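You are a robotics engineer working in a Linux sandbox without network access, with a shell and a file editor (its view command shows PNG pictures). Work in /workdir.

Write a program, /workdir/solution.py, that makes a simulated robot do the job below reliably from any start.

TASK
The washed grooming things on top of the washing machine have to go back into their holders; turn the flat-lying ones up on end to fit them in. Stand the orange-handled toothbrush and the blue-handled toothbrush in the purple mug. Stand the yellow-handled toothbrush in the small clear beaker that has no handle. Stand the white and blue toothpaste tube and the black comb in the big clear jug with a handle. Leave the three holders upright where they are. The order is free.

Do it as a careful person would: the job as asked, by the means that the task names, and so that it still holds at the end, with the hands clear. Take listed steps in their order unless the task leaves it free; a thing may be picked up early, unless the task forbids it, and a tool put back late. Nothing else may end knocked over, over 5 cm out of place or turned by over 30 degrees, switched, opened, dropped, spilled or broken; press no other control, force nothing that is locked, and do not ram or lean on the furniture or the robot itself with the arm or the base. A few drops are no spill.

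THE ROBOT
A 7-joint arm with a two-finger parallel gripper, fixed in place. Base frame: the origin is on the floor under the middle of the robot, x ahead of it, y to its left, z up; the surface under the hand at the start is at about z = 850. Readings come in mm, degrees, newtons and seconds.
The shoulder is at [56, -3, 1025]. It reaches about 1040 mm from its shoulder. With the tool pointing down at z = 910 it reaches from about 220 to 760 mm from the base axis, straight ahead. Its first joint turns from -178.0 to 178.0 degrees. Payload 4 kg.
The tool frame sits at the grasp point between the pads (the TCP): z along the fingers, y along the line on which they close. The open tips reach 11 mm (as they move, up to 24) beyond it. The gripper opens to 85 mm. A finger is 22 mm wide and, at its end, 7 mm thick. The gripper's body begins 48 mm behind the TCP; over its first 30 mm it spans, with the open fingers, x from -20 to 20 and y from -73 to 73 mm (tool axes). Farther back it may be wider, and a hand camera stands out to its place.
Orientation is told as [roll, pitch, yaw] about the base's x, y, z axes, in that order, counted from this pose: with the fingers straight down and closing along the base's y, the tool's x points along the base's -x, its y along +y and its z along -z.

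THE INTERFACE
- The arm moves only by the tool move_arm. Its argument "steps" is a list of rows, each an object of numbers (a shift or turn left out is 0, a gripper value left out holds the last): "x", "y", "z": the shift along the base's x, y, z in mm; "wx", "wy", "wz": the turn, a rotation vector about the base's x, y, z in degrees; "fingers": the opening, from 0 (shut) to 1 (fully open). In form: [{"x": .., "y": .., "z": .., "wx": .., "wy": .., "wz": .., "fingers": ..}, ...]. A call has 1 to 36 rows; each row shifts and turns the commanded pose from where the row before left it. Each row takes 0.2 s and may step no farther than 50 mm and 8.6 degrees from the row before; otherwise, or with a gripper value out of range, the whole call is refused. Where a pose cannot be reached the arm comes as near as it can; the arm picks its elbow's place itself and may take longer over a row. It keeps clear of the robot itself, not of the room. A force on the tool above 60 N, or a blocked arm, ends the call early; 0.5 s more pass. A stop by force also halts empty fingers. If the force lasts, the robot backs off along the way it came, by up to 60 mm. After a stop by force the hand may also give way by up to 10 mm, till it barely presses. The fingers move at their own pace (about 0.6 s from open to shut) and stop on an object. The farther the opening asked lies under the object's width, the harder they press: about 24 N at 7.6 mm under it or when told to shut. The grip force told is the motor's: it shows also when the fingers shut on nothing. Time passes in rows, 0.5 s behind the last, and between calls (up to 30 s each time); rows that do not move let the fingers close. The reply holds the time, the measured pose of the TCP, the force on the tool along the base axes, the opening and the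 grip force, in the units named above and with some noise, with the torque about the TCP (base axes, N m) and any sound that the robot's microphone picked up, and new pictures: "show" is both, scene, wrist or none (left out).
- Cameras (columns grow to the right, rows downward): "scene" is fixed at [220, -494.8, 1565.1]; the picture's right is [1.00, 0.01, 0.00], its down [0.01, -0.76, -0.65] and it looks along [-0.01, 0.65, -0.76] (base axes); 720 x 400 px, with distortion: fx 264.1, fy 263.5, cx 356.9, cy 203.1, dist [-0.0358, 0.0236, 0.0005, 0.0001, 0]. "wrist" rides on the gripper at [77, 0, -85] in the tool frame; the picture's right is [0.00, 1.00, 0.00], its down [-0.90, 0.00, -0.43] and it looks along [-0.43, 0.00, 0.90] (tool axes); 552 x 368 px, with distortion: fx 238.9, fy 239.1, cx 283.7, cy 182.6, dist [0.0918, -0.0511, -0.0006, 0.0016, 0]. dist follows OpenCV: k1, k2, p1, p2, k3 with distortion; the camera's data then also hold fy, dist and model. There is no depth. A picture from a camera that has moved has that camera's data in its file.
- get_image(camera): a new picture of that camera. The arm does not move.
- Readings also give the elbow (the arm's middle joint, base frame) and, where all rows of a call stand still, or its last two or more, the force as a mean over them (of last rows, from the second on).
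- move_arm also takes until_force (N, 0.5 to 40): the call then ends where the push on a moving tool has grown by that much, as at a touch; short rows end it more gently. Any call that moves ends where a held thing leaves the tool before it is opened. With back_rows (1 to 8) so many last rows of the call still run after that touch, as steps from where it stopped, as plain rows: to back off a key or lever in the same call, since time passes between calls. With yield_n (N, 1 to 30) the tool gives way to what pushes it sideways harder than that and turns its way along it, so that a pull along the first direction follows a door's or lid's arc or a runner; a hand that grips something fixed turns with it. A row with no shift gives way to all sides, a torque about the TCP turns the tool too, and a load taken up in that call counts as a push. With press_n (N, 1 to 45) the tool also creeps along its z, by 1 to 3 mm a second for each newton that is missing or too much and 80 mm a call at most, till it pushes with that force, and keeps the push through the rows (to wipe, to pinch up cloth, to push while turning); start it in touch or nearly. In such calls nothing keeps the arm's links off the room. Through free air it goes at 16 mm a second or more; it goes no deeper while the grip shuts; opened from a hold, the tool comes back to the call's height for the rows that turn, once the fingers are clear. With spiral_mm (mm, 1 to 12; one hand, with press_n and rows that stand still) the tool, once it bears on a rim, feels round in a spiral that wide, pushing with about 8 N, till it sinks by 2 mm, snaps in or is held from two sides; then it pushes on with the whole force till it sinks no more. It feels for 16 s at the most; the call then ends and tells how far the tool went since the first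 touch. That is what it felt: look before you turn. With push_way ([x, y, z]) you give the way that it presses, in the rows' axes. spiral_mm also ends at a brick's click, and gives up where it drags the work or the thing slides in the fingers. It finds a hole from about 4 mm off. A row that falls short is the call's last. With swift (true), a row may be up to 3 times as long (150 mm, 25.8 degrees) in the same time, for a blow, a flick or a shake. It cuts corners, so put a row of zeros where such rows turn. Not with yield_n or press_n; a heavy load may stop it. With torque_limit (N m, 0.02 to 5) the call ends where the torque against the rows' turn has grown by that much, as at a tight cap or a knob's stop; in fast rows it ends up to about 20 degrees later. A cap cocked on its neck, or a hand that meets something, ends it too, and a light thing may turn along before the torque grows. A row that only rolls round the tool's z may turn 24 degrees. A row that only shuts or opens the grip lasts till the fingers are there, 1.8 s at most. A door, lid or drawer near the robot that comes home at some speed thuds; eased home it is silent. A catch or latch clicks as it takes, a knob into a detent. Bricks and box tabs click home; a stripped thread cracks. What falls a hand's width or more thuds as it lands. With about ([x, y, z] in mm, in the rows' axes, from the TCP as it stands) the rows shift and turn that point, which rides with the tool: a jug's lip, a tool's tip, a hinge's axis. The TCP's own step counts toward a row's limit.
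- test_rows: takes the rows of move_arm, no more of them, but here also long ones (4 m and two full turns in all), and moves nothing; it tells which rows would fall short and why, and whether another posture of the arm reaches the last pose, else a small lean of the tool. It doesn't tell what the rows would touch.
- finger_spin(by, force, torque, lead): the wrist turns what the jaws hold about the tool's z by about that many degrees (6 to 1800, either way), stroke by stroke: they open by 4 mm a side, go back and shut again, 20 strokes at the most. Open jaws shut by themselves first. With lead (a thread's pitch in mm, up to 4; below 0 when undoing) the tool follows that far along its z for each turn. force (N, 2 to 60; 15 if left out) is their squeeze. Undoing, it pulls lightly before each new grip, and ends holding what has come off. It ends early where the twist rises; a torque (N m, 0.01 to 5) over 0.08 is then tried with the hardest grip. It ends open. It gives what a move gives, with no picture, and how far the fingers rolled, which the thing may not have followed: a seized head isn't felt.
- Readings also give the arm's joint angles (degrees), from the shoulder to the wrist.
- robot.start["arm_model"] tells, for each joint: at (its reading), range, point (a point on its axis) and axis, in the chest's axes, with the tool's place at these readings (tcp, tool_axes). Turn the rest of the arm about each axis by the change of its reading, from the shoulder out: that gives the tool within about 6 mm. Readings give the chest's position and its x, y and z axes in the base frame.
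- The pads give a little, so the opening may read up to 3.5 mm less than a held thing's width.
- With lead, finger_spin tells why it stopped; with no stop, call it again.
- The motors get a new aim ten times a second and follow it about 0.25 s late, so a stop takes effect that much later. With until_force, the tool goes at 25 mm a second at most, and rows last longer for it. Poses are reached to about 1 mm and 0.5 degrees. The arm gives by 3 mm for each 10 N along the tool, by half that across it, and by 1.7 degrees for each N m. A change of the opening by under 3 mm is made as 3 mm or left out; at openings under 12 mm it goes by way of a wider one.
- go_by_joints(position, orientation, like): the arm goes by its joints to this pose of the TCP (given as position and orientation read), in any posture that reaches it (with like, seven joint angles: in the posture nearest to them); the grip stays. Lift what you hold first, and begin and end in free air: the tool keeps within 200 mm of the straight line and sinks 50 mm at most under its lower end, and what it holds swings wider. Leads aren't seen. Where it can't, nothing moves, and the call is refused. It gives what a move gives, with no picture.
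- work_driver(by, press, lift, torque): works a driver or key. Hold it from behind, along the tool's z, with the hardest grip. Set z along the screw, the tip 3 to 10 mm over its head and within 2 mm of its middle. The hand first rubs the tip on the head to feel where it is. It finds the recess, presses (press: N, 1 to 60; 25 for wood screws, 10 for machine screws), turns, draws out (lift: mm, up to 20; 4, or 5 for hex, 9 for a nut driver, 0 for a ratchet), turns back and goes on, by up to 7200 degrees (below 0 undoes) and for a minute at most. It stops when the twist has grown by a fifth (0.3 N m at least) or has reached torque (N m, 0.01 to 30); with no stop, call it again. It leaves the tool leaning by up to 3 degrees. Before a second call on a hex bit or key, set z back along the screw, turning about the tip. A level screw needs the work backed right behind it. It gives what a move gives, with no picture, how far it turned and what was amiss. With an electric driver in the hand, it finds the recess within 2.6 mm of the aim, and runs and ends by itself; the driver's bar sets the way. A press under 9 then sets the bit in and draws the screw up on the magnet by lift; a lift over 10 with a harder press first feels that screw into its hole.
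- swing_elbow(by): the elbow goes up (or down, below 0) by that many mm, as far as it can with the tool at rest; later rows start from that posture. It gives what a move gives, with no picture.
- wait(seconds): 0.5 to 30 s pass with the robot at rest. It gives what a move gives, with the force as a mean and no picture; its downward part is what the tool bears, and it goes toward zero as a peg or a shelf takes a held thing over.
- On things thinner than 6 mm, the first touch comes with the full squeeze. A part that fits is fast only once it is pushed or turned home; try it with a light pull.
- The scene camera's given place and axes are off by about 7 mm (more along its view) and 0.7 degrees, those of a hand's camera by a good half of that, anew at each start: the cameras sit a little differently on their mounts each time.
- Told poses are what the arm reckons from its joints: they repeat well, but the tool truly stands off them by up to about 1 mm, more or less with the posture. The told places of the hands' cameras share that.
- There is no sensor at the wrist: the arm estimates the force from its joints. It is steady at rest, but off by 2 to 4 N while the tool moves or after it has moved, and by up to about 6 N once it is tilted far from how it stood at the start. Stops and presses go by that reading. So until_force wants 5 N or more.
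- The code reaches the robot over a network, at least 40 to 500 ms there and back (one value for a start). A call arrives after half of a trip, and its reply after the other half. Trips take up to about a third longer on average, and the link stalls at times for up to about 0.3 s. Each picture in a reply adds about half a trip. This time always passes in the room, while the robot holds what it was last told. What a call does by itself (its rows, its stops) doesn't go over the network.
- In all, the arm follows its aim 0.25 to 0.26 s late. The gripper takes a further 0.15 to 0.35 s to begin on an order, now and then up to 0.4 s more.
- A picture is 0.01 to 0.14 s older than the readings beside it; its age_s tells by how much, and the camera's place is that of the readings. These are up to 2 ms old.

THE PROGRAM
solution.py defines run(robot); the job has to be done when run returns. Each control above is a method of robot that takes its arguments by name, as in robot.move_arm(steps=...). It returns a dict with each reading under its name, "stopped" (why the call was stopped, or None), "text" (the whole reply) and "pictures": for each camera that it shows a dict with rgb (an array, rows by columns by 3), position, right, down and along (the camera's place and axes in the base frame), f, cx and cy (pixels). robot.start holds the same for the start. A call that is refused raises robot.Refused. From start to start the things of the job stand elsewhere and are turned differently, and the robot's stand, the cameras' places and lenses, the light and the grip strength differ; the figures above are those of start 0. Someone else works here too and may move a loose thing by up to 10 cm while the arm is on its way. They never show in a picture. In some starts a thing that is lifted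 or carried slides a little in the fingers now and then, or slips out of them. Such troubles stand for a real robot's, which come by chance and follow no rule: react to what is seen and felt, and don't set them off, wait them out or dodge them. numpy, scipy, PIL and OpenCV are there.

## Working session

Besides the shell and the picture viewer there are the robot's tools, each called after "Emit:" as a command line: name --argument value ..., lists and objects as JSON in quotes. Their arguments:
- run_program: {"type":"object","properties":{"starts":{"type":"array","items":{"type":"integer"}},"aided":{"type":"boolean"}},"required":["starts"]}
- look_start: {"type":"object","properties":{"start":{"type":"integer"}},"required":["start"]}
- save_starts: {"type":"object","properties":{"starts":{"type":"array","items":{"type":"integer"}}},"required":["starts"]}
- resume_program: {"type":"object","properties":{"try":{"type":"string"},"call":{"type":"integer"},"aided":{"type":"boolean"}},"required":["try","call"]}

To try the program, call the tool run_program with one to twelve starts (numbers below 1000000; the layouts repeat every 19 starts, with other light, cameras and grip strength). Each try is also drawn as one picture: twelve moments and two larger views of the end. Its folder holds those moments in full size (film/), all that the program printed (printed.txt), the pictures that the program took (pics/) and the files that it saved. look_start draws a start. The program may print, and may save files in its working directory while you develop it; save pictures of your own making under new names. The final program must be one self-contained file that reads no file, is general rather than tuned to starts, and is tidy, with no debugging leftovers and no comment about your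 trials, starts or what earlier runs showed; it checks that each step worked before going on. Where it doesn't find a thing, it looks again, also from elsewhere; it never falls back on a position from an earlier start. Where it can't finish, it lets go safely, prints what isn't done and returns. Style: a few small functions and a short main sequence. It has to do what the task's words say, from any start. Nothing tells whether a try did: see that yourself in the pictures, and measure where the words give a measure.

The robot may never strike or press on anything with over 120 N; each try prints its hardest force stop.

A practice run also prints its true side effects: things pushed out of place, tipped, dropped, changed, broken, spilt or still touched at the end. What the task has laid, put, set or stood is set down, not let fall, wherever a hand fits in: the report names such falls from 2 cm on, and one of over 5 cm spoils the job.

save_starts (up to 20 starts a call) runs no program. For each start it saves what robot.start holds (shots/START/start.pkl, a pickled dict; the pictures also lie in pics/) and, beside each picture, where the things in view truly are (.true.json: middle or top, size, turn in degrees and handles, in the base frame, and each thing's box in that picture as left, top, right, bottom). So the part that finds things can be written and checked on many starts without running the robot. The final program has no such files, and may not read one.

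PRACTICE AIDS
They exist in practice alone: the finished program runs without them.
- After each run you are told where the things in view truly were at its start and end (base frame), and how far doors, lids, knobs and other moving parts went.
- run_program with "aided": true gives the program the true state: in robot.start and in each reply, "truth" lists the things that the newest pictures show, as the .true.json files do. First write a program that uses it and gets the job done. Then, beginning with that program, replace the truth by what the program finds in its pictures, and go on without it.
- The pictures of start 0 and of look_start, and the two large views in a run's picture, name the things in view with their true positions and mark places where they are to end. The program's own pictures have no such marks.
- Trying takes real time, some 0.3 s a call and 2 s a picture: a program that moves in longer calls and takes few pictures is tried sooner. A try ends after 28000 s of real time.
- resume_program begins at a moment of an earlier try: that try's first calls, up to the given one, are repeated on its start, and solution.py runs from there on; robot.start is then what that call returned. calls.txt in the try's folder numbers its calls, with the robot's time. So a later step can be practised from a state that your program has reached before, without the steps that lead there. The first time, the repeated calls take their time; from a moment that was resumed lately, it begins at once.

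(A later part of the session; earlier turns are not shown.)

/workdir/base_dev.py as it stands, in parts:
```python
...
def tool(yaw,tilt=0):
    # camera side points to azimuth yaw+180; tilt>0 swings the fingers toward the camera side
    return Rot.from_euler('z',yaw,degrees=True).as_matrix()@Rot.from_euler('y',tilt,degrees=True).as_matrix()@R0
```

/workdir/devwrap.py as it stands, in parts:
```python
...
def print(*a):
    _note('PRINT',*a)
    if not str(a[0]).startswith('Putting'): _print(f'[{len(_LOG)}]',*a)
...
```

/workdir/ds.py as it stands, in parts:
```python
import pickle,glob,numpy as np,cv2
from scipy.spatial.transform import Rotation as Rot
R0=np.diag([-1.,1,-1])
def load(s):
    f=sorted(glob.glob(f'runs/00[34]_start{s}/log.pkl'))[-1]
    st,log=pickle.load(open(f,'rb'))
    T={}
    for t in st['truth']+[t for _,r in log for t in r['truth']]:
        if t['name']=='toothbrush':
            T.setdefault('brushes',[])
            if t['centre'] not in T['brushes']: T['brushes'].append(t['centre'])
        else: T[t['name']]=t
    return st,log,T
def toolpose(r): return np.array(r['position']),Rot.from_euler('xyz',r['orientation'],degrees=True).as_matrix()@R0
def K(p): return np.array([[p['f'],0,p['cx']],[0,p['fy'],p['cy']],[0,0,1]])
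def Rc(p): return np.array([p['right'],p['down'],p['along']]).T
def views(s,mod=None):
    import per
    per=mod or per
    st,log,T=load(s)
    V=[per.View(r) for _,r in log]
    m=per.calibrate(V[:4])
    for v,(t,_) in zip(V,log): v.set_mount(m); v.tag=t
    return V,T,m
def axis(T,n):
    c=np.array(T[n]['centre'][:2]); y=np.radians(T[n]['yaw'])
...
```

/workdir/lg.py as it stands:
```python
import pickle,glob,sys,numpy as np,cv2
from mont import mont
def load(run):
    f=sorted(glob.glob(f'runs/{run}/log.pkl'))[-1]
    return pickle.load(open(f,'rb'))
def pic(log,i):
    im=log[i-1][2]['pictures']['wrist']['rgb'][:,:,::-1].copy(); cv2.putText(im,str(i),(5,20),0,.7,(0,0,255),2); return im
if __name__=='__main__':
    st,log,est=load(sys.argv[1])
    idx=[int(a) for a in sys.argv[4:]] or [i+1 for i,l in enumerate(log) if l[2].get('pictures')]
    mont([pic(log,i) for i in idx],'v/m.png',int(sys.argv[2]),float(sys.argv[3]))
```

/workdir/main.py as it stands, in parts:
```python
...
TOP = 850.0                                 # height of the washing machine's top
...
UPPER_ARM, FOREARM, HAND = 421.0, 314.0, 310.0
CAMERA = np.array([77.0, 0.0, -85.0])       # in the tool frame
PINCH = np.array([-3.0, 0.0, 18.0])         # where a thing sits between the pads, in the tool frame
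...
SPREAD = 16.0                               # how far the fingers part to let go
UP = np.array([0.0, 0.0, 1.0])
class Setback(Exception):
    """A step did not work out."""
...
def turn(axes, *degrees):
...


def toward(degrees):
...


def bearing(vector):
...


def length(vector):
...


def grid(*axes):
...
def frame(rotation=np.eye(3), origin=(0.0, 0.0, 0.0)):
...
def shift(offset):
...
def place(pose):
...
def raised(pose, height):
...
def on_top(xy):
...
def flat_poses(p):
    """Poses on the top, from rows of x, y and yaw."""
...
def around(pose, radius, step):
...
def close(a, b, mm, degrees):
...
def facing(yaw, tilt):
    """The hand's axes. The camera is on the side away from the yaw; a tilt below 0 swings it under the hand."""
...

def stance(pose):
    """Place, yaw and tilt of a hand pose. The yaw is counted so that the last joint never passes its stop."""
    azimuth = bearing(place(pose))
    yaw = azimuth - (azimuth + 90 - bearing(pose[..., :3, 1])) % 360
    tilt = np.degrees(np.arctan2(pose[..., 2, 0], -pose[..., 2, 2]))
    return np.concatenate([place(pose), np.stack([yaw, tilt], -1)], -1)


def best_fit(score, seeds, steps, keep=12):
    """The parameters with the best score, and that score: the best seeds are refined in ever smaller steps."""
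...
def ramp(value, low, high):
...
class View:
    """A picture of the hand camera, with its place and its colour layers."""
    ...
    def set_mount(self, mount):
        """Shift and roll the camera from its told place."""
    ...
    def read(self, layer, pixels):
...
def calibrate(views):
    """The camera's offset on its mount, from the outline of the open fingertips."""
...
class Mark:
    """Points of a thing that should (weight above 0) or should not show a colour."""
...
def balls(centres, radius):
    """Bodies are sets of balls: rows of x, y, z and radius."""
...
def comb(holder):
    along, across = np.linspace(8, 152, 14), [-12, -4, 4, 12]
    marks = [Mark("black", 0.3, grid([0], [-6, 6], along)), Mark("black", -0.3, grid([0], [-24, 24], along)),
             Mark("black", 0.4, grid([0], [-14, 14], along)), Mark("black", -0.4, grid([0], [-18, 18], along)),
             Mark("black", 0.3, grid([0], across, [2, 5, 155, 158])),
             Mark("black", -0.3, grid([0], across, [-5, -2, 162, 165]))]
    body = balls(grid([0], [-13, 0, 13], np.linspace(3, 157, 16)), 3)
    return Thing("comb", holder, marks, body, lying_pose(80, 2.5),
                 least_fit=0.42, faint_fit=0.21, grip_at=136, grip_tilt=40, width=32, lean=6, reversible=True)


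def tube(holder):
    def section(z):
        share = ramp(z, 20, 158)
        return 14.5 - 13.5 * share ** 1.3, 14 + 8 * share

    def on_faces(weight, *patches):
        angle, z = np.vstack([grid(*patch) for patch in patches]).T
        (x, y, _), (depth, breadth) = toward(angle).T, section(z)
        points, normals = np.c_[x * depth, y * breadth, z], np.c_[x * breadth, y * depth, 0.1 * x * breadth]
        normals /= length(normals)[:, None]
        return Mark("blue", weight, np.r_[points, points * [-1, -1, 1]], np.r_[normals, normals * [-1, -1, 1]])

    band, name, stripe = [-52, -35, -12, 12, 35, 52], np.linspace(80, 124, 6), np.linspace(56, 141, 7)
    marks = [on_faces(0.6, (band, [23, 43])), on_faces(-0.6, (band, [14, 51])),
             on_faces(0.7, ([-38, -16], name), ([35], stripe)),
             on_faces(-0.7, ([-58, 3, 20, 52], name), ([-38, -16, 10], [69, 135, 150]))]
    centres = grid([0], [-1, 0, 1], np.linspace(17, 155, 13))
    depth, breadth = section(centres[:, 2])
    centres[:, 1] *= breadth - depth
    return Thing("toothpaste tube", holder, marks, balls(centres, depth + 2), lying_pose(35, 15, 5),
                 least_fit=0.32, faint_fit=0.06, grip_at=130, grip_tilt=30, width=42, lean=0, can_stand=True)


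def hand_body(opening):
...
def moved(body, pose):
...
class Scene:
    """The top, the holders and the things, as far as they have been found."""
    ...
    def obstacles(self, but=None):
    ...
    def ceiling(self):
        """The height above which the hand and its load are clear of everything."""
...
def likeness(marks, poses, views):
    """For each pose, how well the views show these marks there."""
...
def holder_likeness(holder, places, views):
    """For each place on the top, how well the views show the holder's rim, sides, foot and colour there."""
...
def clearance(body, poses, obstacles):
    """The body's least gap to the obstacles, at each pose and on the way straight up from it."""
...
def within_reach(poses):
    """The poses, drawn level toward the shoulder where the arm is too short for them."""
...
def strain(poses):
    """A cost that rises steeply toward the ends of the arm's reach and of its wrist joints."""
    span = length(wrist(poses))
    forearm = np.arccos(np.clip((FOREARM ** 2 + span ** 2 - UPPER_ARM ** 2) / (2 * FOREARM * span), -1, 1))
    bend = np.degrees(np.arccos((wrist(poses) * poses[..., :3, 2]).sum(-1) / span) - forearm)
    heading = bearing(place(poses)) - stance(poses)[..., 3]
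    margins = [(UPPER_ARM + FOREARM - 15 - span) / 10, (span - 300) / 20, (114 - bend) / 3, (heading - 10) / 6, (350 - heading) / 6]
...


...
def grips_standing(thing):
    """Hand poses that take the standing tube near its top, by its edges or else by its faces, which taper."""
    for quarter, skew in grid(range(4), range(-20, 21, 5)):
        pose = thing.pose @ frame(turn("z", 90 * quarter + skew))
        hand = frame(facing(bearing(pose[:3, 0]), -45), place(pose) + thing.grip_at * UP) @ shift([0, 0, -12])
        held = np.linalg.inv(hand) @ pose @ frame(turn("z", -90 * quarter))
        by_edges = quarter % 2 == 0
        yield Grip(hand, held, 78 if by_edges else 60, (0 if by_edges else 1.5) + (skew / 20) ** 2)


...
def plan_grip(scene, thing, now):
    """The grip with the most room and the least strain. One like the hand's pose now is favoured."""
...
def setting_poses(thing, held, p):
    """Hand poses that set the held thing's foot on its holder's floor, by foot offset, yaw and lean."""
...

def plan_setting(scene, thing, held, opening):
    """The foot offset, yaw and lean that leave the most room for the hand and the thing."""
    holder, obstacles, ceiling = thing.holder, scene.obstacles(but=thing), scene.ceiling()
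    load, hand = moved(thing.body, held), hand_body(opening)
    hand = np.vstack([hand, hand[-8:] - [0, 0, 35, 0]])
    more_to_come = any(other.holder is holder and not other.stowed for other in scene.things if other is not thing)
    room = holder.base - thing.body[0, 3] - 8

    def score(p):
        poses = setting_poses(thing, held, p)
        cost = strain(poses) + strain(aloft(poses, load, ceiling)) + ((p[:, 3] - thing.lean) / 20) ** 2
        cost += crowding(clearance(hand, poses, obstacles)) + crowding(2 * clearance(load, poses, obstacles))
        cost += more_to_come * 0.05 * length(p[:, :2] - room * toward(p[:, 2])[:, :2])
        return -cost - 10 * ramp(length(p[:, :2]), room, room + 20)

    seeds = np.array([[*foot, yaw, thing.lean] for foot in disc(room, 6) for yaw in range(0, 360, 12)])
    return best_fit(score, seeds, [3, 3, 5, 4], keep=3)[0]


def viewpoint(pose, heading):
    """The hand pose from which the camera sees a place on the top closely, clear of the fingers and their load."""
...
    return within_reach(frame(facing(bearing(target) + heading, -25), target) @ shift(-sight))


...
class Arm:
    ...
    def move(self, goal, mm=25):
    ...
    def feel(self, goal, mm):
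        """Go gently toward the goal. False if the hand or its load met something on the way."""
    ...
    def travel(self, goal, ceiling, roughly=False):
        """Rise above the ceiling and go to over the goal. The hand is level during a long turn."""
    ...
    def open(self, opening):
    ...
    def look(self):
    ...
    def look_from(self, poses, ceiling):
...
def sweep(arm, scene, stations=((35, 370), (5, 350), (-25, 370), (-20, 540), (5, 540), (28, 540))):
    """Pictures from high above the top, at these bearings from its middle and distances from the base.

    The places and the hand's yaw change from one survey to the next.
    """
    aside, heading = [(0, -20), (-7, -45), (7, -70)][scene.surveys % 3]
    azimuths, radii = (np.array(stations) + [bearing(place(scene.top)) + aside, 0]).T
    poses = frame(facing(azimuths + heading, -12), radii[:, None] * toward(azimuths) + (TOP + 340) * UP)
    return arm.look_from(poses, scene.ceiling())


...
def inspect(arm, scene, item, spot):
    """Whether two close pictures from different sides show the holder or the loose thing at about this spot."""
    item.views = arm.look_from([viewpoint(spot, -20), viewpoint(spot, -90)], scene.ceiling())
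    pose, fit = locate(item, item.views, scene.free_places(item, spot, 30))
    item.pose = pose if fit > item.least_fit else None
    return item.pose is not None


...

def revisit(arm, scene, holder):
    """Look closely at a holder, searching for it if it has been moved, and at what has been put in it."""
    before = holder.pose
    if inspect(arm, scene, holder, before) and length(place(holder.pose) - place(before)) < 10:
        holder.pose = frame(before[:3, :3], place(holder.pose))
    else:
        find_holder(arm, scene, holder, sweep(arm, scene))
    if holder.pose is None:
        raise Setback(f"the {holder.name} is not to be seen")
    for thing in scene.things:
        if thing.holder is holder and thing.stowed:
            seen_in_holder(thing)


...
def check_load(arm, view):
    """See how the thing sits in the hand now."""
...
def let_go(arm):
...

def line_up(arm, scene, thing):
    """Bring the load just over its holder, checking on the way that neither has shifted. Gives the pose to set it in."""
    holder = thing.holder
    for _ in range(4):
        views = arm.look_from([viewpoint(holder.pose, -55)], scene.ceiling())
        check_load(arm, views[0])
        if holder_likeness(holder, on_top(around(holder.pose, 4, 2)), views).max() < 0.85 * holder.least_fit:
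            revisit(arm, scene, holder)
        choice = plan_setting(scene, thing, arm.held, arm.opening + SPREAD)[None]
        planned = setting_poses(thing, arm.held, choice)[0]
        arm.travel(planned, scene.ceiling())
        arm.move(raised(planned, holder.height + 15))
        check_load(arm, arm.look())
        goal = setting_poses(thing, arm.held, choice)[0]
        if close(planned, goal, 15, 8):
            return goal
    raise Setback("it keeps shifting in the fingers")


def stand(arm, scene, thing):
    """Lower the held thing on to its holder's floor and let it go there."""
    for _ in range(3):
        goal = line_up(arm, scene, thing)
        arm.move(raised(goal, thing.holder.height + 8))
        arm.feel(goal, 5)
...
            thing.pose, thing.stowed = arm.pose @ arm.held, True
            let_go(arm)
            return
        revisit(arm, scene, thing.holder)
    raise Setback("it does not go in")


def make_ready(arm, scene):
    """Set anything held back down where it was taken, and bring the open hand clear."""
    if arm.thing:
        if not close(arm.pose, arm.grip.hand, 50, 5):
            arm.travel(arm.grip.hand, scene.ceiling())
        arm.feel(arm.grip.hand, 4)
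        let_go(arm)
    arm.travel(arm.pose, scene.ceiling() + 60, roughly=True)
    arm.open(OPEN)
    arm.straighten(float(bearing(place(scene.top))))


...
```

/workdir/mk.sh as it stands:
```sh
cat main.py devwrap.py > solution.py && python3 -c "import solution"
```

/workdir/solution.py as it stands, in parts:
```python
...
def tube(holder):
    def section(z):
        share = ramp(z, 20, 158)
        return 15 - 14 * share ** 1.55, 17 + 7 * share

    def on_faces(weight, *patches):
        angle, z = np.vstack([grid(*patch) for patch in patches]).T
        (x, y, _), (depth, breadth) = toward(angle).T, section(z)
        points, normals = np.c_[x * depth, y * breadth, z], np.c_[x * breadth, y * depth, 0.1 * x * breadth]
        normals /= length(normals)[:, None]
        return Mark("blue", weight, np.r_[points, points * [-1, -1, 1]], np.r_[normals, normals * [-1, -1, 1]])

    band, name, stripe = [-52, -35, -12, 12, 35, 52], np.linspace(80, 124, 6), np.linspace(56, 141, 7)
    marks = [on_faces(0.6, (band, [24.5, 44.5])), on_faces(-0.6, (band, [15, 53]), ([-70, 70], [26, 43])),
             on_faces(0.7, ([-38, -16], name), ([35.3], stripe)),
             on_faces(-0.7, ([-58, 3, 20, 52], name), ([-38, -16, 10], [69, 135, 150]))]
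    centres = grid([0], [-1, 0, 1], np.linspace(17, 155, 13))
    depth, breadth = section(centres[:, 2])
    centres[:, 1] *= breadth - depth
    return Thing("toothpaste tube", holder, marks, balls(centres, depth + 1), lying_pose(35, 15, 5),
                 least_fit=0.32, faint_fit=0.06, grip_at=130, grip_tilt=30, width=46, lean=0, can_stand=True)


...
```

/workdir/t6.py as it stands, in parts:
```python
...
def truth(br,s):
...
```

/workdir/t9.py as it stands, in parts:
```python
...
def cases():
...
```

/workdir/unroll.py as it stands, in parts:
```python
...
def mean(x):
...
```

```bash
cd /workdir && cat > t12.py <<'E'
from main import *
import lg,ds,t9,sys
np.set_printoptions(suppress=True,precision=2,linewidth=200)
def stand_pose(t): return frame(turn('z',t['yaw']+90.),np.array(t['centre'])-79*UP)
S=[]
for run in ('008_start1','009_start7','010_start1','010_start4','010_start6','010_start0','009_start2','009_start3','009_start4','009_start5','009_start6','008_start0'):
    st,log,est=lg.load(run); m=[e[3] for e in est if e[1]=='calibrate'][0]
    k=[e[0] for e in est if e[1]=='plan_grip' and 'tube' in e[2][0]][1]
    v=View(log[k-1][2],m); t=[t for t in log[k-1][2]['truth'] if 'tube' in t['name']][0]
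    v.layers={k:v.layers[k] for k in('blue','grey')}; S.append(([v],stand_pose(t)))
F=[]
for s in range(0,19,2):
    st,log,T=ds.load(s); V=[View(r,np.zeros(4)) for _,r in log[:4]]; m=calibrate(V); [v.set_mount(m) for v in V]
    for v in V: v.layers={k:v.layers[k] for k in('blue','grey')}
    F.append((V,stand_pose(T['mint paste tube'])))
H=[(v,h) for run,k,v,held,h,t in t9.cases() if abs(held[0,0])>0.1][::2]
def marks(q):
    d0,e,b0,b1,sa,nc,nw,side,z1,z2=q
    def section(z):
        share = ramp(z, 20, 158)
        return d0 - (d0-1) * share ** e, b0 + (b1-b0) * share
    def on_faces(weight, *patches):
        angle, z = np.vstack([grid(*patch) for patch in patches]).T
        (x, y, _), (depth, breadth) = toward(angle).T, section(z)
        points, normals = np.c_[x * depth, y * breadth, z], np.c_[x * breadth, y * depth, 0.1 * x * breadth]
        normals /= length(normals)[:, None]
        return Mark("blue", weight, np.r_[points, points * [-1, -1, 1]], np.r_[normals, normals * [-1, -1, 1]])
    band, name, stripe = [-52, -35, -12, 12, 35, 52], np.linspace(80, 124, 6), np.linspace(56, 141, 7)
    return [on_faces(0.6, (band, [z1, z2])), on_faces(-0.6, (band, [z1-9, z2+8.5]), ([-side, side], [z1+1.5, z2-1.5])),
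             on_faces(0.7, ([nc-nw, nc+nw], name), ([sa], stripe)),
             on_faces(-0.7, ([nc-31, 3, sa-15, sa+17], name), ([nc-nw, nc+nw, 10], [69, 135, 150]))]
def ev(q):
    M=marks(q); out=[]
    for set_ in (S,F):
        R=[]
        for V,P in set_:
            p,f=best_fit(lambda p: likeness(M,shift(np.c_[p[:,:2],0*p[:,0]])@P@frame(turn('z',p[:,2])),V),grid([0],[0],[-10,0,10]),[2,2,4],keep=2); R.append([length(p[:2]),abs(p[2]),f])
        out+=list(np.mean(R,0))
    R=[]
    for v,h in H:
        p,f=best_fit(lambda p: likeness(M,v.tool@frame(turn("y", p[:, 1]), PINCH) @ frame(turn("z", p[:, 2]), -PINCH) @ h @ shift(np.outer(-p[:, 0], UP)),[v]),grid([0],[-4,0],[0]),[2,2,1],keep=2); R.append([abs(p[0]),abs(p[1]),f])
    out=np.array(out+list(np.mean(R,0)))
    return out@[.5,.3,-5,.3,.2,-5,.2,.5,-1],out
if __name__=='__main__':
  for q in ([15,1.55,17,24,35.3,-27,11,70,24.5,44.5],[14.5,1.3,14,22,35,-27,11,75,23,43],[15,1.4,15.5,23,35,-27,11,72,24,44]):
    print(q,*ev(np.array(q,float)),flush=True)
  q=np.array(q,float); st=np.array([.7,.15,.7,.7,2,2,2,5,1,1]); best,o=ev(q)
  for it in range(6):
    imp=False
    for i in range(len(q)):
        for s in (1,-1):
            r=q.copy(); r[i]+=s*st[i]; x,oo=ev(r)
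            if x<best: q,best,imp,o=r,x,True,oo; break
    if not imp: st=st/2
    print(q,round(best,3),o,flush=True)
E
timeout 560 python3 t12.py
```

```text
[15, 1.55, 17, 24, 35.3, -27, 11, 70, 24.5, 44.5] -0.24693504932144428 [2.17 3.23 0.57 2.87 1.69 0.51 4.03 3.45 0.66]
[14.5, 1.3, 14, 22, 35, -27, 11, 75, 23, 43] 1.0652582752861002 [2.94 5.   0.51 3.2  4.88 0.5  3.35 2.65 0.81]
[15, 1.4, 15.5, 23, 35, -27, 11, 72, 24, 44] -0.18270651913017633 [2.68 3.71 0.55 3.13 3.1  0.51 3.22 2.41 0.76]
[ 15.7    1.55  16.2   23.7   35.   -25.    11.    77.    25.    44.  ] -1.785 [1.87 1.88 0.57 2.62 1.91 0.52 2.86 2.36 0.71]
[ 15.7   1.7  15.5  24.4  37.  -25.   11.   82.   25.   43. ] -2.451 [1.9  1.55 0.59 2.38 1.65 0.54 2.25 1.99 0.69]
[ 15.7   1.7  15.5  24.4  37.  -25.   11.   82.   25.   43. ] -2.451 [1.9  1.55 0.59 2.38 1.65 0.54 2.25 1.99 0.69]
[ 15.7   1.7  15.5  24.4  37.  -25.   11.   82.   25.   43. ] -2.451 [1.9  1.55 0.59 2.38 1.65 0.54 2.25 1.99 0.69]
[ 15.7    1.7   15.5   24.4   37.   -25.    11.    80.75  25.    43.  ] -2.455 [1.85 1.57 0.59 2.37 1.66 0.54 2.27 1.99 0.69]
[ 15.7    1.7   15.5   24.4   37.   -25.    11.    80.75  25.    43.  ] -2.455 [1.85 1.57 0.59 2.37 1.66 0.54 2.27 1.99 0.69]
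```

```bash
cd /workdir && python3 - <<'E'
s=open('main.py').read()
def rep(a,b,n=1):
    global s
    assert s.count(a)==n,(a,s.count(a))
    s=s.replace(a,b)
rep("return 14.5 - 13.5 * share ** 1.3, 14 + 8 * share","return 15.7 - 14.7 * share ** 1.7, 15.5 + 9 * share")
rep("(band, [23, 43])), on_faces(-0.6, (band, [14, 51]))","(band, [25, 43])), on_faces(-0.6, (band, [16, 51.5]), ([-81, 81], [26.5, 41.5]))")
rep("on_faces(0.7, ([-38, -16], name), ([35], stripe))","on_faces(0.7, ([-36, -14], name), ([37], stripe))")
rep("([-58, 3, 20, 52], name), ([-38, -16, 10], [69, 135, 150])","([-56, 3, 22, 54], name), ([-36, -14, 10], [69, 135, 150])")
rep("balls(centres, depth + 2)","balls(centres, depth + 1)")
open('main.py','w').write(s)
E
python3 t2.py > b.txt & cd /workdir; python3 t11.py 2>/dev/null | head -4;  python3 t9.py | cut -c1-140 | awk '{print $1,$2,$(NF-9),$(NF-8),$(NF-7),$(NF-6),$(NF-5),$(NF-4),$(NF-3),$(NF-2),$(NF-1)}'; wait; cat b.txt
```

```text
[[ 1.3  0.1  2.   0.8  4.1  1.4 -0.8  0.6  1.1  0.9 -1.1  0. ]
 [-0.6 -1.1 -0.7  0.9 -2.3  1.4  0.7  2.3 -0.3 -2.1 -2.9  0. ]
 [-3.1  1.3 -2.  -2.9 -3.2 -2.7 -0.4 -0.2 -4.7 -0.8 -1.3 -1.5]
 [ 8.2  7.3  8.1  7.5  7.6  6.6  4.1  6.   4.   4.   3.7  3.9]]
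008_start1 42 nominal tilt 1 est 3 [-2.4 -0.3 3.7] 0.61
008_start1 44 nominal tilt 20 est 18 [-2.8 1.6 -2.1] 0.51
008_start1 47 nominal tilt 3 est 1 [-3.8 0.6 -1.3] 0.56
009_start7 46 nominal tilt 0 est 3 [-3.1 -0.9 3.7] 0.53
009_start7 48 nominal tilt 20 est 17 [-2.4 -0.7 3.8] 0.58
009_start7 51 tilt 2 est 3 [-3.4 0.1 -3. ] 0.64
010_start1 42 nominal tilt 0 est 1 [-1. -0.9 -1.8] 0.68
010_start4 43 nominal tilt 0 est 2 [-3. 2.9 1.7] 0.5
010_start4 46 nominal tilt 20 est 17 [-2.5 0. 2.6] 0.53
010_start4 48 nominal tilt 20 est 17 [-3. 0.7 2.6] 0.55
010_start6 60 nominal tilt 0 est 0 [-2.5 -1.5 0.2] 0.7
011_start1 47 nominal tilt 95 est 95 [-0.3 3.3 0.2] 0.75
011_start1 91 tilt 95 est 95 [0.1 1.2 0. ] 0.75
011_start1 94 nominal tilt 40 est 39 [-2.6 1.5 0.6] 0.7
009_start2 42 nominal tilt 0 est 3 [-1.4 0.3 6.6] 0.33
009_start2 44 nominal tilt 20 est 18 [-0.5 -1. 3.4] 0.44
009_start2 47 tilt 3 est 4 [ 0. -1.5 2.8] 0.43
009_start3 42 tilt 0 est 3 [ 1.7 7.3 -0.8] 0.29
009_start3 44 20 est 20 [ 2.1 8. -1. ] 0.29
009_start3 47 tilt 1 est 4 [ 2.5 7.8 -0.8] 0.33
009_start4 42 tilt 0 est 3 [-0.4 4.2 6. ] 0.35
009_start4 44 nominal tilt 20 est 19 [-1.8 3.4 7.1] 0.43
009_start4 47 nominal tilt 1 est 3 [-2.5 2.4 8.7] 0.46
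009_start5 47 nominal tilt 0 est 3 [-1.4 -1.5 8.4] 0.46
009_start5 50 nominal tilt 20 est 20 [0.1 4.6 1.4] 0.25
009_start5 53 nominal tilt 1 est 1 [-2.3 0.4 -0.7] 0.28
[[0.38, 0.71, 0.7, 0.61, 0.63, 0.47, 0.53, 0.27, 0.53, 0.59, 0.59, 0.66, 0.49, 0.57, 0.61, 0.67, 0.24, 0.41, 0.67], [3.83, 2.05, 1.84, 2.11, 1.92, 2.17, 4.8, 1.38, 2.35, 0.62, 2.15, 1.81, 2.08, 1.97, 1.53, 1.42, 1.22, 2.53, 1.74], [1.66, 4.65, 3.22, 0.09, 3.65, 0.08, 0.29, 1.65, 3.85, 2.26, 3.87, 5.45, 0.5, 0.05, 0.01, 5.27, 1.38, 2.35, 1.59], [0.15, 0.16, 0.18, 0.25, 0.17, 0.17, 0.11, 0.2, 0.19, 0.15, 0.1, 0.16, 0.17, 0.14, 0.24, 0.16, 0.17, 0.19, 0.24]]
[0.54, 2.08, 2.2, 0.17]
```

```bash
cd /workdir && cat > pl.py <<'E'
from main import *
import ds,t6,sys,pickle,os
np.set_printoptions(suppress=True,precision=0,linewidth=200)
if not os.path.exists('truths.pkl'): pickle.dump([ds.load(s)[2] for s in range(19)],open('truths.pkl','wb'))
TT=pickle.load(open('truths.pkl','rb'))
def true_scene(s):
    T=TT[s]; tr=t6.truth(T['brushes'],s); sc=Scene(flat_poses(tr[None])[0]); a=tr[2]+5
    for h,n in zip(sc.holders,('purple tooth mug','measuring jug','rinsing beaker')):
        h.pose=frame(turn('z',T[n]['yaw']+180.),[*ds.axis(T,n),TOP])
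    t=T['mint paste tube']; sc.things[0].pose=frame(turn('z',t['yaw']+90.),[*t['centre'][:2],TOP])
    t=T['comb']; sc.things[1].pose=frame(turn('z',float(t['yaw'])),[*t['centre'][:2],TOP])@sc.things[1].lying
    for th,xy in zip(sc.things[2:],([512,-191],[422,-181],[464,46])):
        th.pose=frame(turn('z',a-90),[*(tr[:2]+(turn('z',a)@[xy[0]-600,xy[1]+20,0])[:2]),TOP])@th.lying
    return sc
def heading(p): return float(bearing(place(p))-stance(p)[3])
if __name__=='__main__':
  for s in (map(int,sys.argv[2:]) if sys.argv[2:] else range(19)):
    sc=true_scene(s); out=[]
    for th in sc.things[:int(sys.argv[1])]:
        g=plan_grip(sc,th,np.eye(4)); gap=clearance(hand_body(g.opening),g.hand,sc.obstacles(but=th)); th.pose=None
        op=(th.width if g.opening!=60 else 12)+SPREAD
        c=plan_setting(sc,th,g.held,op); p=setting_poses(th,g.held,c[None])[0]
        hg,lg_=clearance(hand_body(op),p,sc.obstacles()),clearance(moved(th.body,g.held),p,sc.obstacles())
        th.pose,th.stowed=p@g.held,True
        out.append(f"{th.name[:4]} o{g.opening:.0f} h{heading(g.hand):.0f} c{g.cost:.1f} s{strain(g.hand):.1f} g{gap:.0f} -> h{heading(p):.0f} f{length(c[:2]):.0f} l{c[3]:.0f} s{strain(p):.1f} g{hg:.0f}/{lg_:.0f}")
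    print(s,' | '.join(out),flush=True)
E
python3 pl.py 2
```

```text
0 toot o78 h96 c0.6 s0.1 g12 -> h52 f15 l-6 s0.0 g8/11 | comb o54 h110 c0.0 s0.1 g12 -> h54 f22 l2 s0.0 g4/9
1 toot o78 h23 c0.0 s0.2 g12 -> h51 f14 l-5 s0.0 g8/11 | comb o54 h178 c0.0 s0.6 g11 -> h50 f24 l4 s0.0 g5/8
2 toot o78 h323 c0.0 s0.5 g12 -> h55 f15 l-5 s0.0 g8/10 | comb o54 h253 c0.0 s0.4 g12 -> h53 f24 l4 s0.0 g5/8
3 toot o78 h338 c0.6 s0.7 g12 -> h56 f14 l-5 s0.0 g8/11 | comb o54 h71 c0.5 s0.0 g12 -> h58 f23 l3 s0.0 g9/9
4 toot o78 h335 c0.2 s0.6 g12 -> h55 f15 l-6 s0.0 g8/10 | comb o54 h72 c0.0 s0.0 g12 -> h53 f24 l4 s0.0 g5/7
5 toot o78 h54 c1.0 s0.0 g12 -> h56 f15 l-5 s0.0 g8/11 | comb o54 h112 c0.9 s0.1 g12 -> h60 f24 l4 s0.0 g-1/8
6 toot o78 h33 c0.0 s0.1 g12 -> h43 f15 l-6 s0.0 g8/11 | comb o54 h71 c0.0 s0.0 g12 -> h43 f23 l3 s0.0 g5/8
7 toot o78 h91 c0.1 s0.1 g12 -> h53 f14 l-5 s0.0 g8/11 | comb o54 h101 c0.6 s0.1 g12 -> h58 f25 l4 s0.0 g2/7
8 toot o78 h320 c0.2 s0.5 g11 -> h55 f13 l-5 s0.0 g8/12 | comb o54 h77 c0.0 s0.0 g12 -> h56 f23 l3 s0.0 g5/8
9 toot o78 h311 c0.0 s0.5 g12 -> h56 f14 l-5 s0.0 g8/11 | comb o54 h194 c0.3 s0.4 g12 -> h53 f25 l5 s0.0 g4/6
10 toot o78 h308 c0.2 s0.5 g11 -> h54 f14 l-5 s0.0 g8/11 | comb o54 h60 c0.6 s0.0 g12 -> h56 f25 l5 s0.0 g2/7
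11 toot o78 h303 c0.0 s0.5 g12 -> h52 f15 l-6 s0.0 g8/10 | comb o54 h195 c0.9 s0.3 g12 -> h55 f25 l5 s0.0 g-1/6
12 toot o60 h337 c1.6 s0.7 g12 -> h52 f15 l-4 s0.0 g12/10 | comb o54 h162 c0.0 s0.2 g12 -> h322 f26 l-3 s0.5 g6/6
13 toot o78 h35 c0.6 s0.1 g12 -> h57 f14 l-4 s0.0 g8/11 | comb o54 h273 c0.0 s0.4 g12 -> h55 f24 l4 s0.0 g5/8
14 toot o78 h314 c0.0 s0.5 g12 -> h54 f15 l-4 s0.0 g8/10 | comb o54 h50 c0.6 s0.0 g12 -> h52 f25 l5 s0.0 g2/7
15 toot o78 h320 c0.0 s0.5 g12 -> h55 f14 l-5 s0.0 g8/11 | comb o54 h86 c0.0 s0.1 g12 -> h56 f23 l3 s0.0 g5/8
16 toot o78 h287 c0.0 s0.5 g12 -> h54 f15 l-6 s0.0 g8/10 | comb o54 h239 c0.0 s0.4 g12 -> h55 f23 l3 s0.0 g4/9
17 toot o78 h285 c0.2 s0.5 g12 -> h53 f15 l-4 s0.0 g8/10 | comb o54 h84 c0.0 s0.1 g12 -> h55 f23 l5 s0.0 g6/7
18 toot o78 h20 c0.6 s0.3 g12 -> h42 f15 l-5 s0.0 g8/10 | comb o54 h70 c0.0 s0.0 g6 -> h42 f22 l4 s0.0 g5/8
```

```bash
cd /workdir && python3 - <<'E'
s=open('main.py').read()
def rep(a,b,n=1):
    global s
    assert s.count(a)==n,(a,s.count(a))
    s=s.replace(a,b)
rep('''def stance(pose):
    """Place, yaw and tilt of a hand pose. The yaw is counted so that the last joint never passes its stop."""
    azimuth = bearing(place(pose))
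    yaw = azimuth - (azimuth + 90 - bearing(pose[..., :3, 1])) % 360
    tilt = np.degrees(np.arctan2(pose[..., 2, 0], -pose[..., 2, 2]))
    return np.concatenate([place(pose), np.stack([yaw, tilt], -1)], -1)
''','''def twist(pose):
    """How far the hand is turned clockwise from facing away from the base. The last joint cannot pass 0 or 360."""
    return (bearing(place(pose)) + 90 - bearing(pose[..., :3, 1])) % 360


def stance(pose):
    """Place, yaw and tilt of a hand pose."""
    tilt = np.degrees(np.arctan2(pose[..., 2, 0], -pose[..., 2, 2]))
    return np.concatenate([place(pose), np.stack([bearing(place(pose)) - twist(pose), tilt], -1)], -1)
''')
rep('''    heading = bearing(place(poses)) - stance(poses)[..., 3]
    margins = [(UPPER_ARM + FOREARM - 15 - span) / 10, (span - 300) / 20, (114 - bend) / 3, (heading - 10) / 6, (350 - heading) / 6]
    return np.exp(-np.array(margins)).sum(0) + 0.002 * abs(heading - 55)
''','''    outward = abs(twist(poses) - 180)
    margins = [(UPPER_ARM + FOREARM - 15 - span) / 10, (span - 300) / 20, (114 - bend) / 3, (170 - outward) / 6]
    return np.exp(-np.array(margins)).sum(0) - 0.002 * outward
''')
rep('''    for quarter, skew in grid(range(4), range(-20, 21, 5)):
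        pose = thing.pose @ frame(turn("z", 90 * quarter + skew))
        hand = frame(facing(bearing(pose[:3, 0]), -45), place(pose)''','''    for quarter, skew, tilt in grid(range(4), range(-20, 21, 5), [-45, -55, -65]):
        pose = thing.pose @ frame(turn("z", 90 * quarter + skew))
        hand = frame(facing(bearing(pose[:3, 0]), tilt), place(pose)''')
rep("(0 if by_edges else 1.5) + (skew / 20) ** 2)","(0 if by_edges else 3) + (skew / 15) ** 2 + 0.02 * abs(tilt + 45))")
rep('''def plan_setting(scene, thing, held, opening):
    """The foot offset, yaw and lean that leave the most room for the hand and the thing."""''','''def plan_setting(scene, thing, held, opening, now):
    """The foot offset, yaw and lean that leave the most room for the hand and the thing, with little turning from now."""''')
rep('''        cost += more_to_come * 0.05 * length(p[:, :2] - room * toward(p[:, 2])[:, :2])
''','''        cost += more_to_come * 0.05 * length(p[:, :2] - room * toward(p[:, 2])[:, :2]) + 0.002 * abs(twist(poses) - twist(now))
''')
rep('''def viewpoint(pose, heading):
    """The hand pose from which the camera sees a place on the top closely, clear of the fingers and their load."""
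    sight, target = CAMERA + [-70, 100, 300], place(pose) + 70 * UP
    return within_reach(frame(facing(bearing(target) + heading, -25), target) @ shift(-sight))
''','''def viewpoint(pose, angle, now):
    """The hand pose from which the camera sees a place on the top closely, clear of the fingers and their load.

    The hand is turned by the angle from facing outward, to the side that it is on now.
    """
    side = 1 if twist(now) < 180 else -1
    sight, target = CAMERA + [-70, 100 * side, 300], place(pose) + 70 * UP
    return within_reach(frame(facing(bearing(target) - side * angle, -25), target) @ shift(-sight))
''')
rep("[viewpoint(spot, -20), viewpoint(spot, -90)]","[viewpoint(spot, angle, arm.pose) for angle in (20, 90)]")
rep("[viewpoint(holder.pose, -55)]","[viewpoint(holder.pose, 55, arm.pose)]")
rep("arm.opening + SPREAD)[None]","arm.opening + SPREAD, arm.pose)[None]")
rep('''aside, heading = [(0, -20), (-7, -45), (7, -70)]''','''aside, angle = [(0, 20), (-7, 45), (7, 70)]''')
rep("facing(azimuths + heading, -12)","facing(azimuths - angle, -12)")
rep("grip_at=136","grip_at=140")
open('main.py','w').write(s)
s=open('pl.py').read()
rep("plan_setting(sc,th,g.held,op)","plan_setting(sc,th,g.held,op,viewpoint(th.holder.pose,55,g.hand))")
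rep("h{heading(g.hand):.0f} c","h{heading(g.hand):.0f} t{stance(g.hand)[4]:.0f} c")
open('pl.py','w').write(s)
E
python3 pl.py 2
```

```text
0 toot o78 h289 t-45 c0.0 s-0.2 g12 -> h313 f15 l-5 s-0.3 g8/10 | comb o54 h110 t40 c0.0 s-0.1 g12 -> h310 f22 l3 s-0.3 g8/9
1 toot o78 h23 t-55 c0.2 s-0.2 g12 -> h45 f15 l-5 s-0.3 g8/10 | comb o54 h178 t40 c0.0 s0.5 g12 -> h45 f22 l3 s-0.3 g9/8
2 toot o78 h323 t-45 c0.0 s-0.3 g12 -> h325 f15 l-5 s-0.3 g8/10 | comb o54 h254 t40 c0.0 s-0.1 g12 -> h324 f22 l4 s-0.3 g9/9
3 toot o78 h343 t-45 c0.4 s-0.0 g12 -> h321 f15 l-5 s-0.3 g8/10 | comb o54 h264 t40 c0.0 s-0.2 g12 -> h319 f22 l4 s-0.3 g9/9
4 toot o78 h340 t-45 c0.1 s-0.1 g12 -> h318 f14 l-4 s-0.3 g8/11 | comb o54 h72 t40 c0.0 s-0.2 g12 -> h316 f23 l4 s-0.3 g9/9
5 toot o78 h64 t-65 c0.8 s-0.2 g12 -> h48 f15 l-4 s-0.3 g8/10 | comb o54 h111 t10 c0.9 s-0.1 g12 -> h46 f25 l6 s-0.3 g3/7
6 toot o78 h33 t-45 c0.0 s-0.3 g12 -> h39 f15 l-4 s-0.3 g8/10 | comb o54 h70 t40 c0.0 s-0.2 g12 -> h40 f22 l4 s-0.3 g9/9
7 toot o78 h274 t-45 c0.0 s-0.2 g12 -> h321 f14 l-4 s-0.3 g8/11 | comb o54 h101 t20 c0.6 s-0.2 g11 -> h321 f24 l5 s-0.3 g6/7
8 toot o78 h320 t-45 c0.4 s-0.3 g11 -> h313 f15 l-6 s-0.3 g8/11 | comb o54 h77 t40 c0.0 s-0.2 g12 -> h311 f22 l2 s-0.3 g8/9
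9 toot o78 h311 t-45 c0.0 s-0.3 g12 -> h315 f15 l-6 s-0.3 g8/10 | comb o54 h195 t30 c0.3 s0.1 g12 -> h314 f23 l3 s-0.3 g6/8
10 toot o78 h303 t-45 c0.1 s-0.2 g12 -> h321 f14 l-4 s-0.3 g8/11 | comb o54 h60 t20 c0.6 s-0.2 g12 -> h322 f24 l5 s-0.3 g6/7
11 toot o78 h303 t-45 c0.0 s-0.2 g12 -> h323 f15 l-6 s-0.3 g8/10 | comb o54 h195 t10 c0.9 s0.0 g12 -> h321 f24 l4 s-0.3 g2/7
12 toot o78 h43 t-65 c2.2 s-0.3 g12 -> h45 f15 l-4 s-0.3 g8/10 | comb o54 h162 t30 c0.3 s-0.0 g12 -> h45 f23 l5 s-0.3 g7/8
13 toot o78 h45 t-55 c0.3 s-0.3 g12 -> h45 f14 l-5 s-0.3 g8/11 | comb o54 h274 t40 c0.0 s-0.2 g12 -> h46 f23 l2 s-0.3 g8/9
14 toot o78 h314 t-45 c0.0 s-0.3 g12 -> h309 f15 l-6 s-0.3 g8/10 | comb o54 h50 t20 c0.6 s-0.3 g12 -> h311 f23 l3 s-0.3 g5/7
15 toot o78 h320 t-45 c0.0 s-0.3 g12 -> h321 f14 l-5 s-0.3 g8/11 | comb o54 h280 t40 c0.0 s-0.2 g12 -> h319 f23 l3 s-0.3 g8/9
16 toot o78 h287 t-45 c0.0 s-0.2 g12 -> h321 f15 l-6 s-0.3 g8/10 | comb o54 h239 t40 c0.0 s-0.1 g12 -> h320 f22 l2 s-0.3 g8/9
17 toot o78 h280 t-55 c0.3 s-0.2 g12 -> h326 f14 l-5 s-0.3 g8/11 | comb o54 h278 t40 c0.0 s-0.2 g12 -> h325 f23 l3 s-0.3 g8/9
18 toot o78 h14 t-45 c0.4 s0.1 g12 -> h39 f14 l-5 s-0.3 g8/11 | comb o54 h69 t40 c0.0 s-0.2 g6 -> h40 f22 l2 s-0.3 g8/9
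```

```bash
cd /workdir && python3 - <<'E'
s=open('main.py').read()
a=s.index('def line_up'); b=s.index('def make_ready')
s=s[:a]+'''def line_up(arm, scene, thing):
    """Bring the load over its holder, checking on the way that neither has shifted. Gives the pose to set it in."""
    for attempt in range(5):
        choice = plan_setting(scene, thing, arm.held, arm.opening + SPREAD, arm.pose)
        planned = setting_poses(thing, arm.held, choice[None])[0]
        if attempt == 0 and not still_there(arm, scene, thing.holder, planned):
            revisit(arm, scene, thing.holder)
            continue
        arm.travel(planned, scene.ceiling())
        check_load(arm, arm.look())
        goal = setting_poses(thing, arm.held, choice[None])[0]
        if close(planned, goal, 20, 10):
            return goal
    raise Setback("it keeps shifting in the fingers")


def stand(arm, scene, thing):
    """Lower the held thing on to its holder's floor and let it go there."""
    for _ in range(3):
        goal = line_up(arm, scene, thing)
        arm.move(within_reach(raised(goal, scene.ceiling() - TOP)))
        if arm.feel(raised(goal, thing.holder.height + 8), 5):
            arm.feel(goal, 5)
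        if place(arm.pose)[2] - place(goal)[2] < 30:
            thing.pose, thing.stowed = arm.pose @ arm.held, True
            let_go(arm)
            return
        revisit(arm, scene, thing.holder)
        check_load(arm, arm.look())
    raise Setback("it does not go in")


'''+s[b:]
s=s.replace('''def revisit(arm''','''def still_there(arm, scene, holder, bound_for):
    """Whether one picture, taken on the way to a hand pose, shows the holder in its place."""
    views = arm.look_from([viewpoint(holder.pose, 55, bound_for)], scene.ceiling())
    return holder_likeness(holder, on_top(around(holder.pose, 4, 2)), views).max() > 0.85 * holder.least_fit


def revisit(arm''')
open('main.py','w').write(s)
E
sh mk.sh
```

```text
(no output)
```

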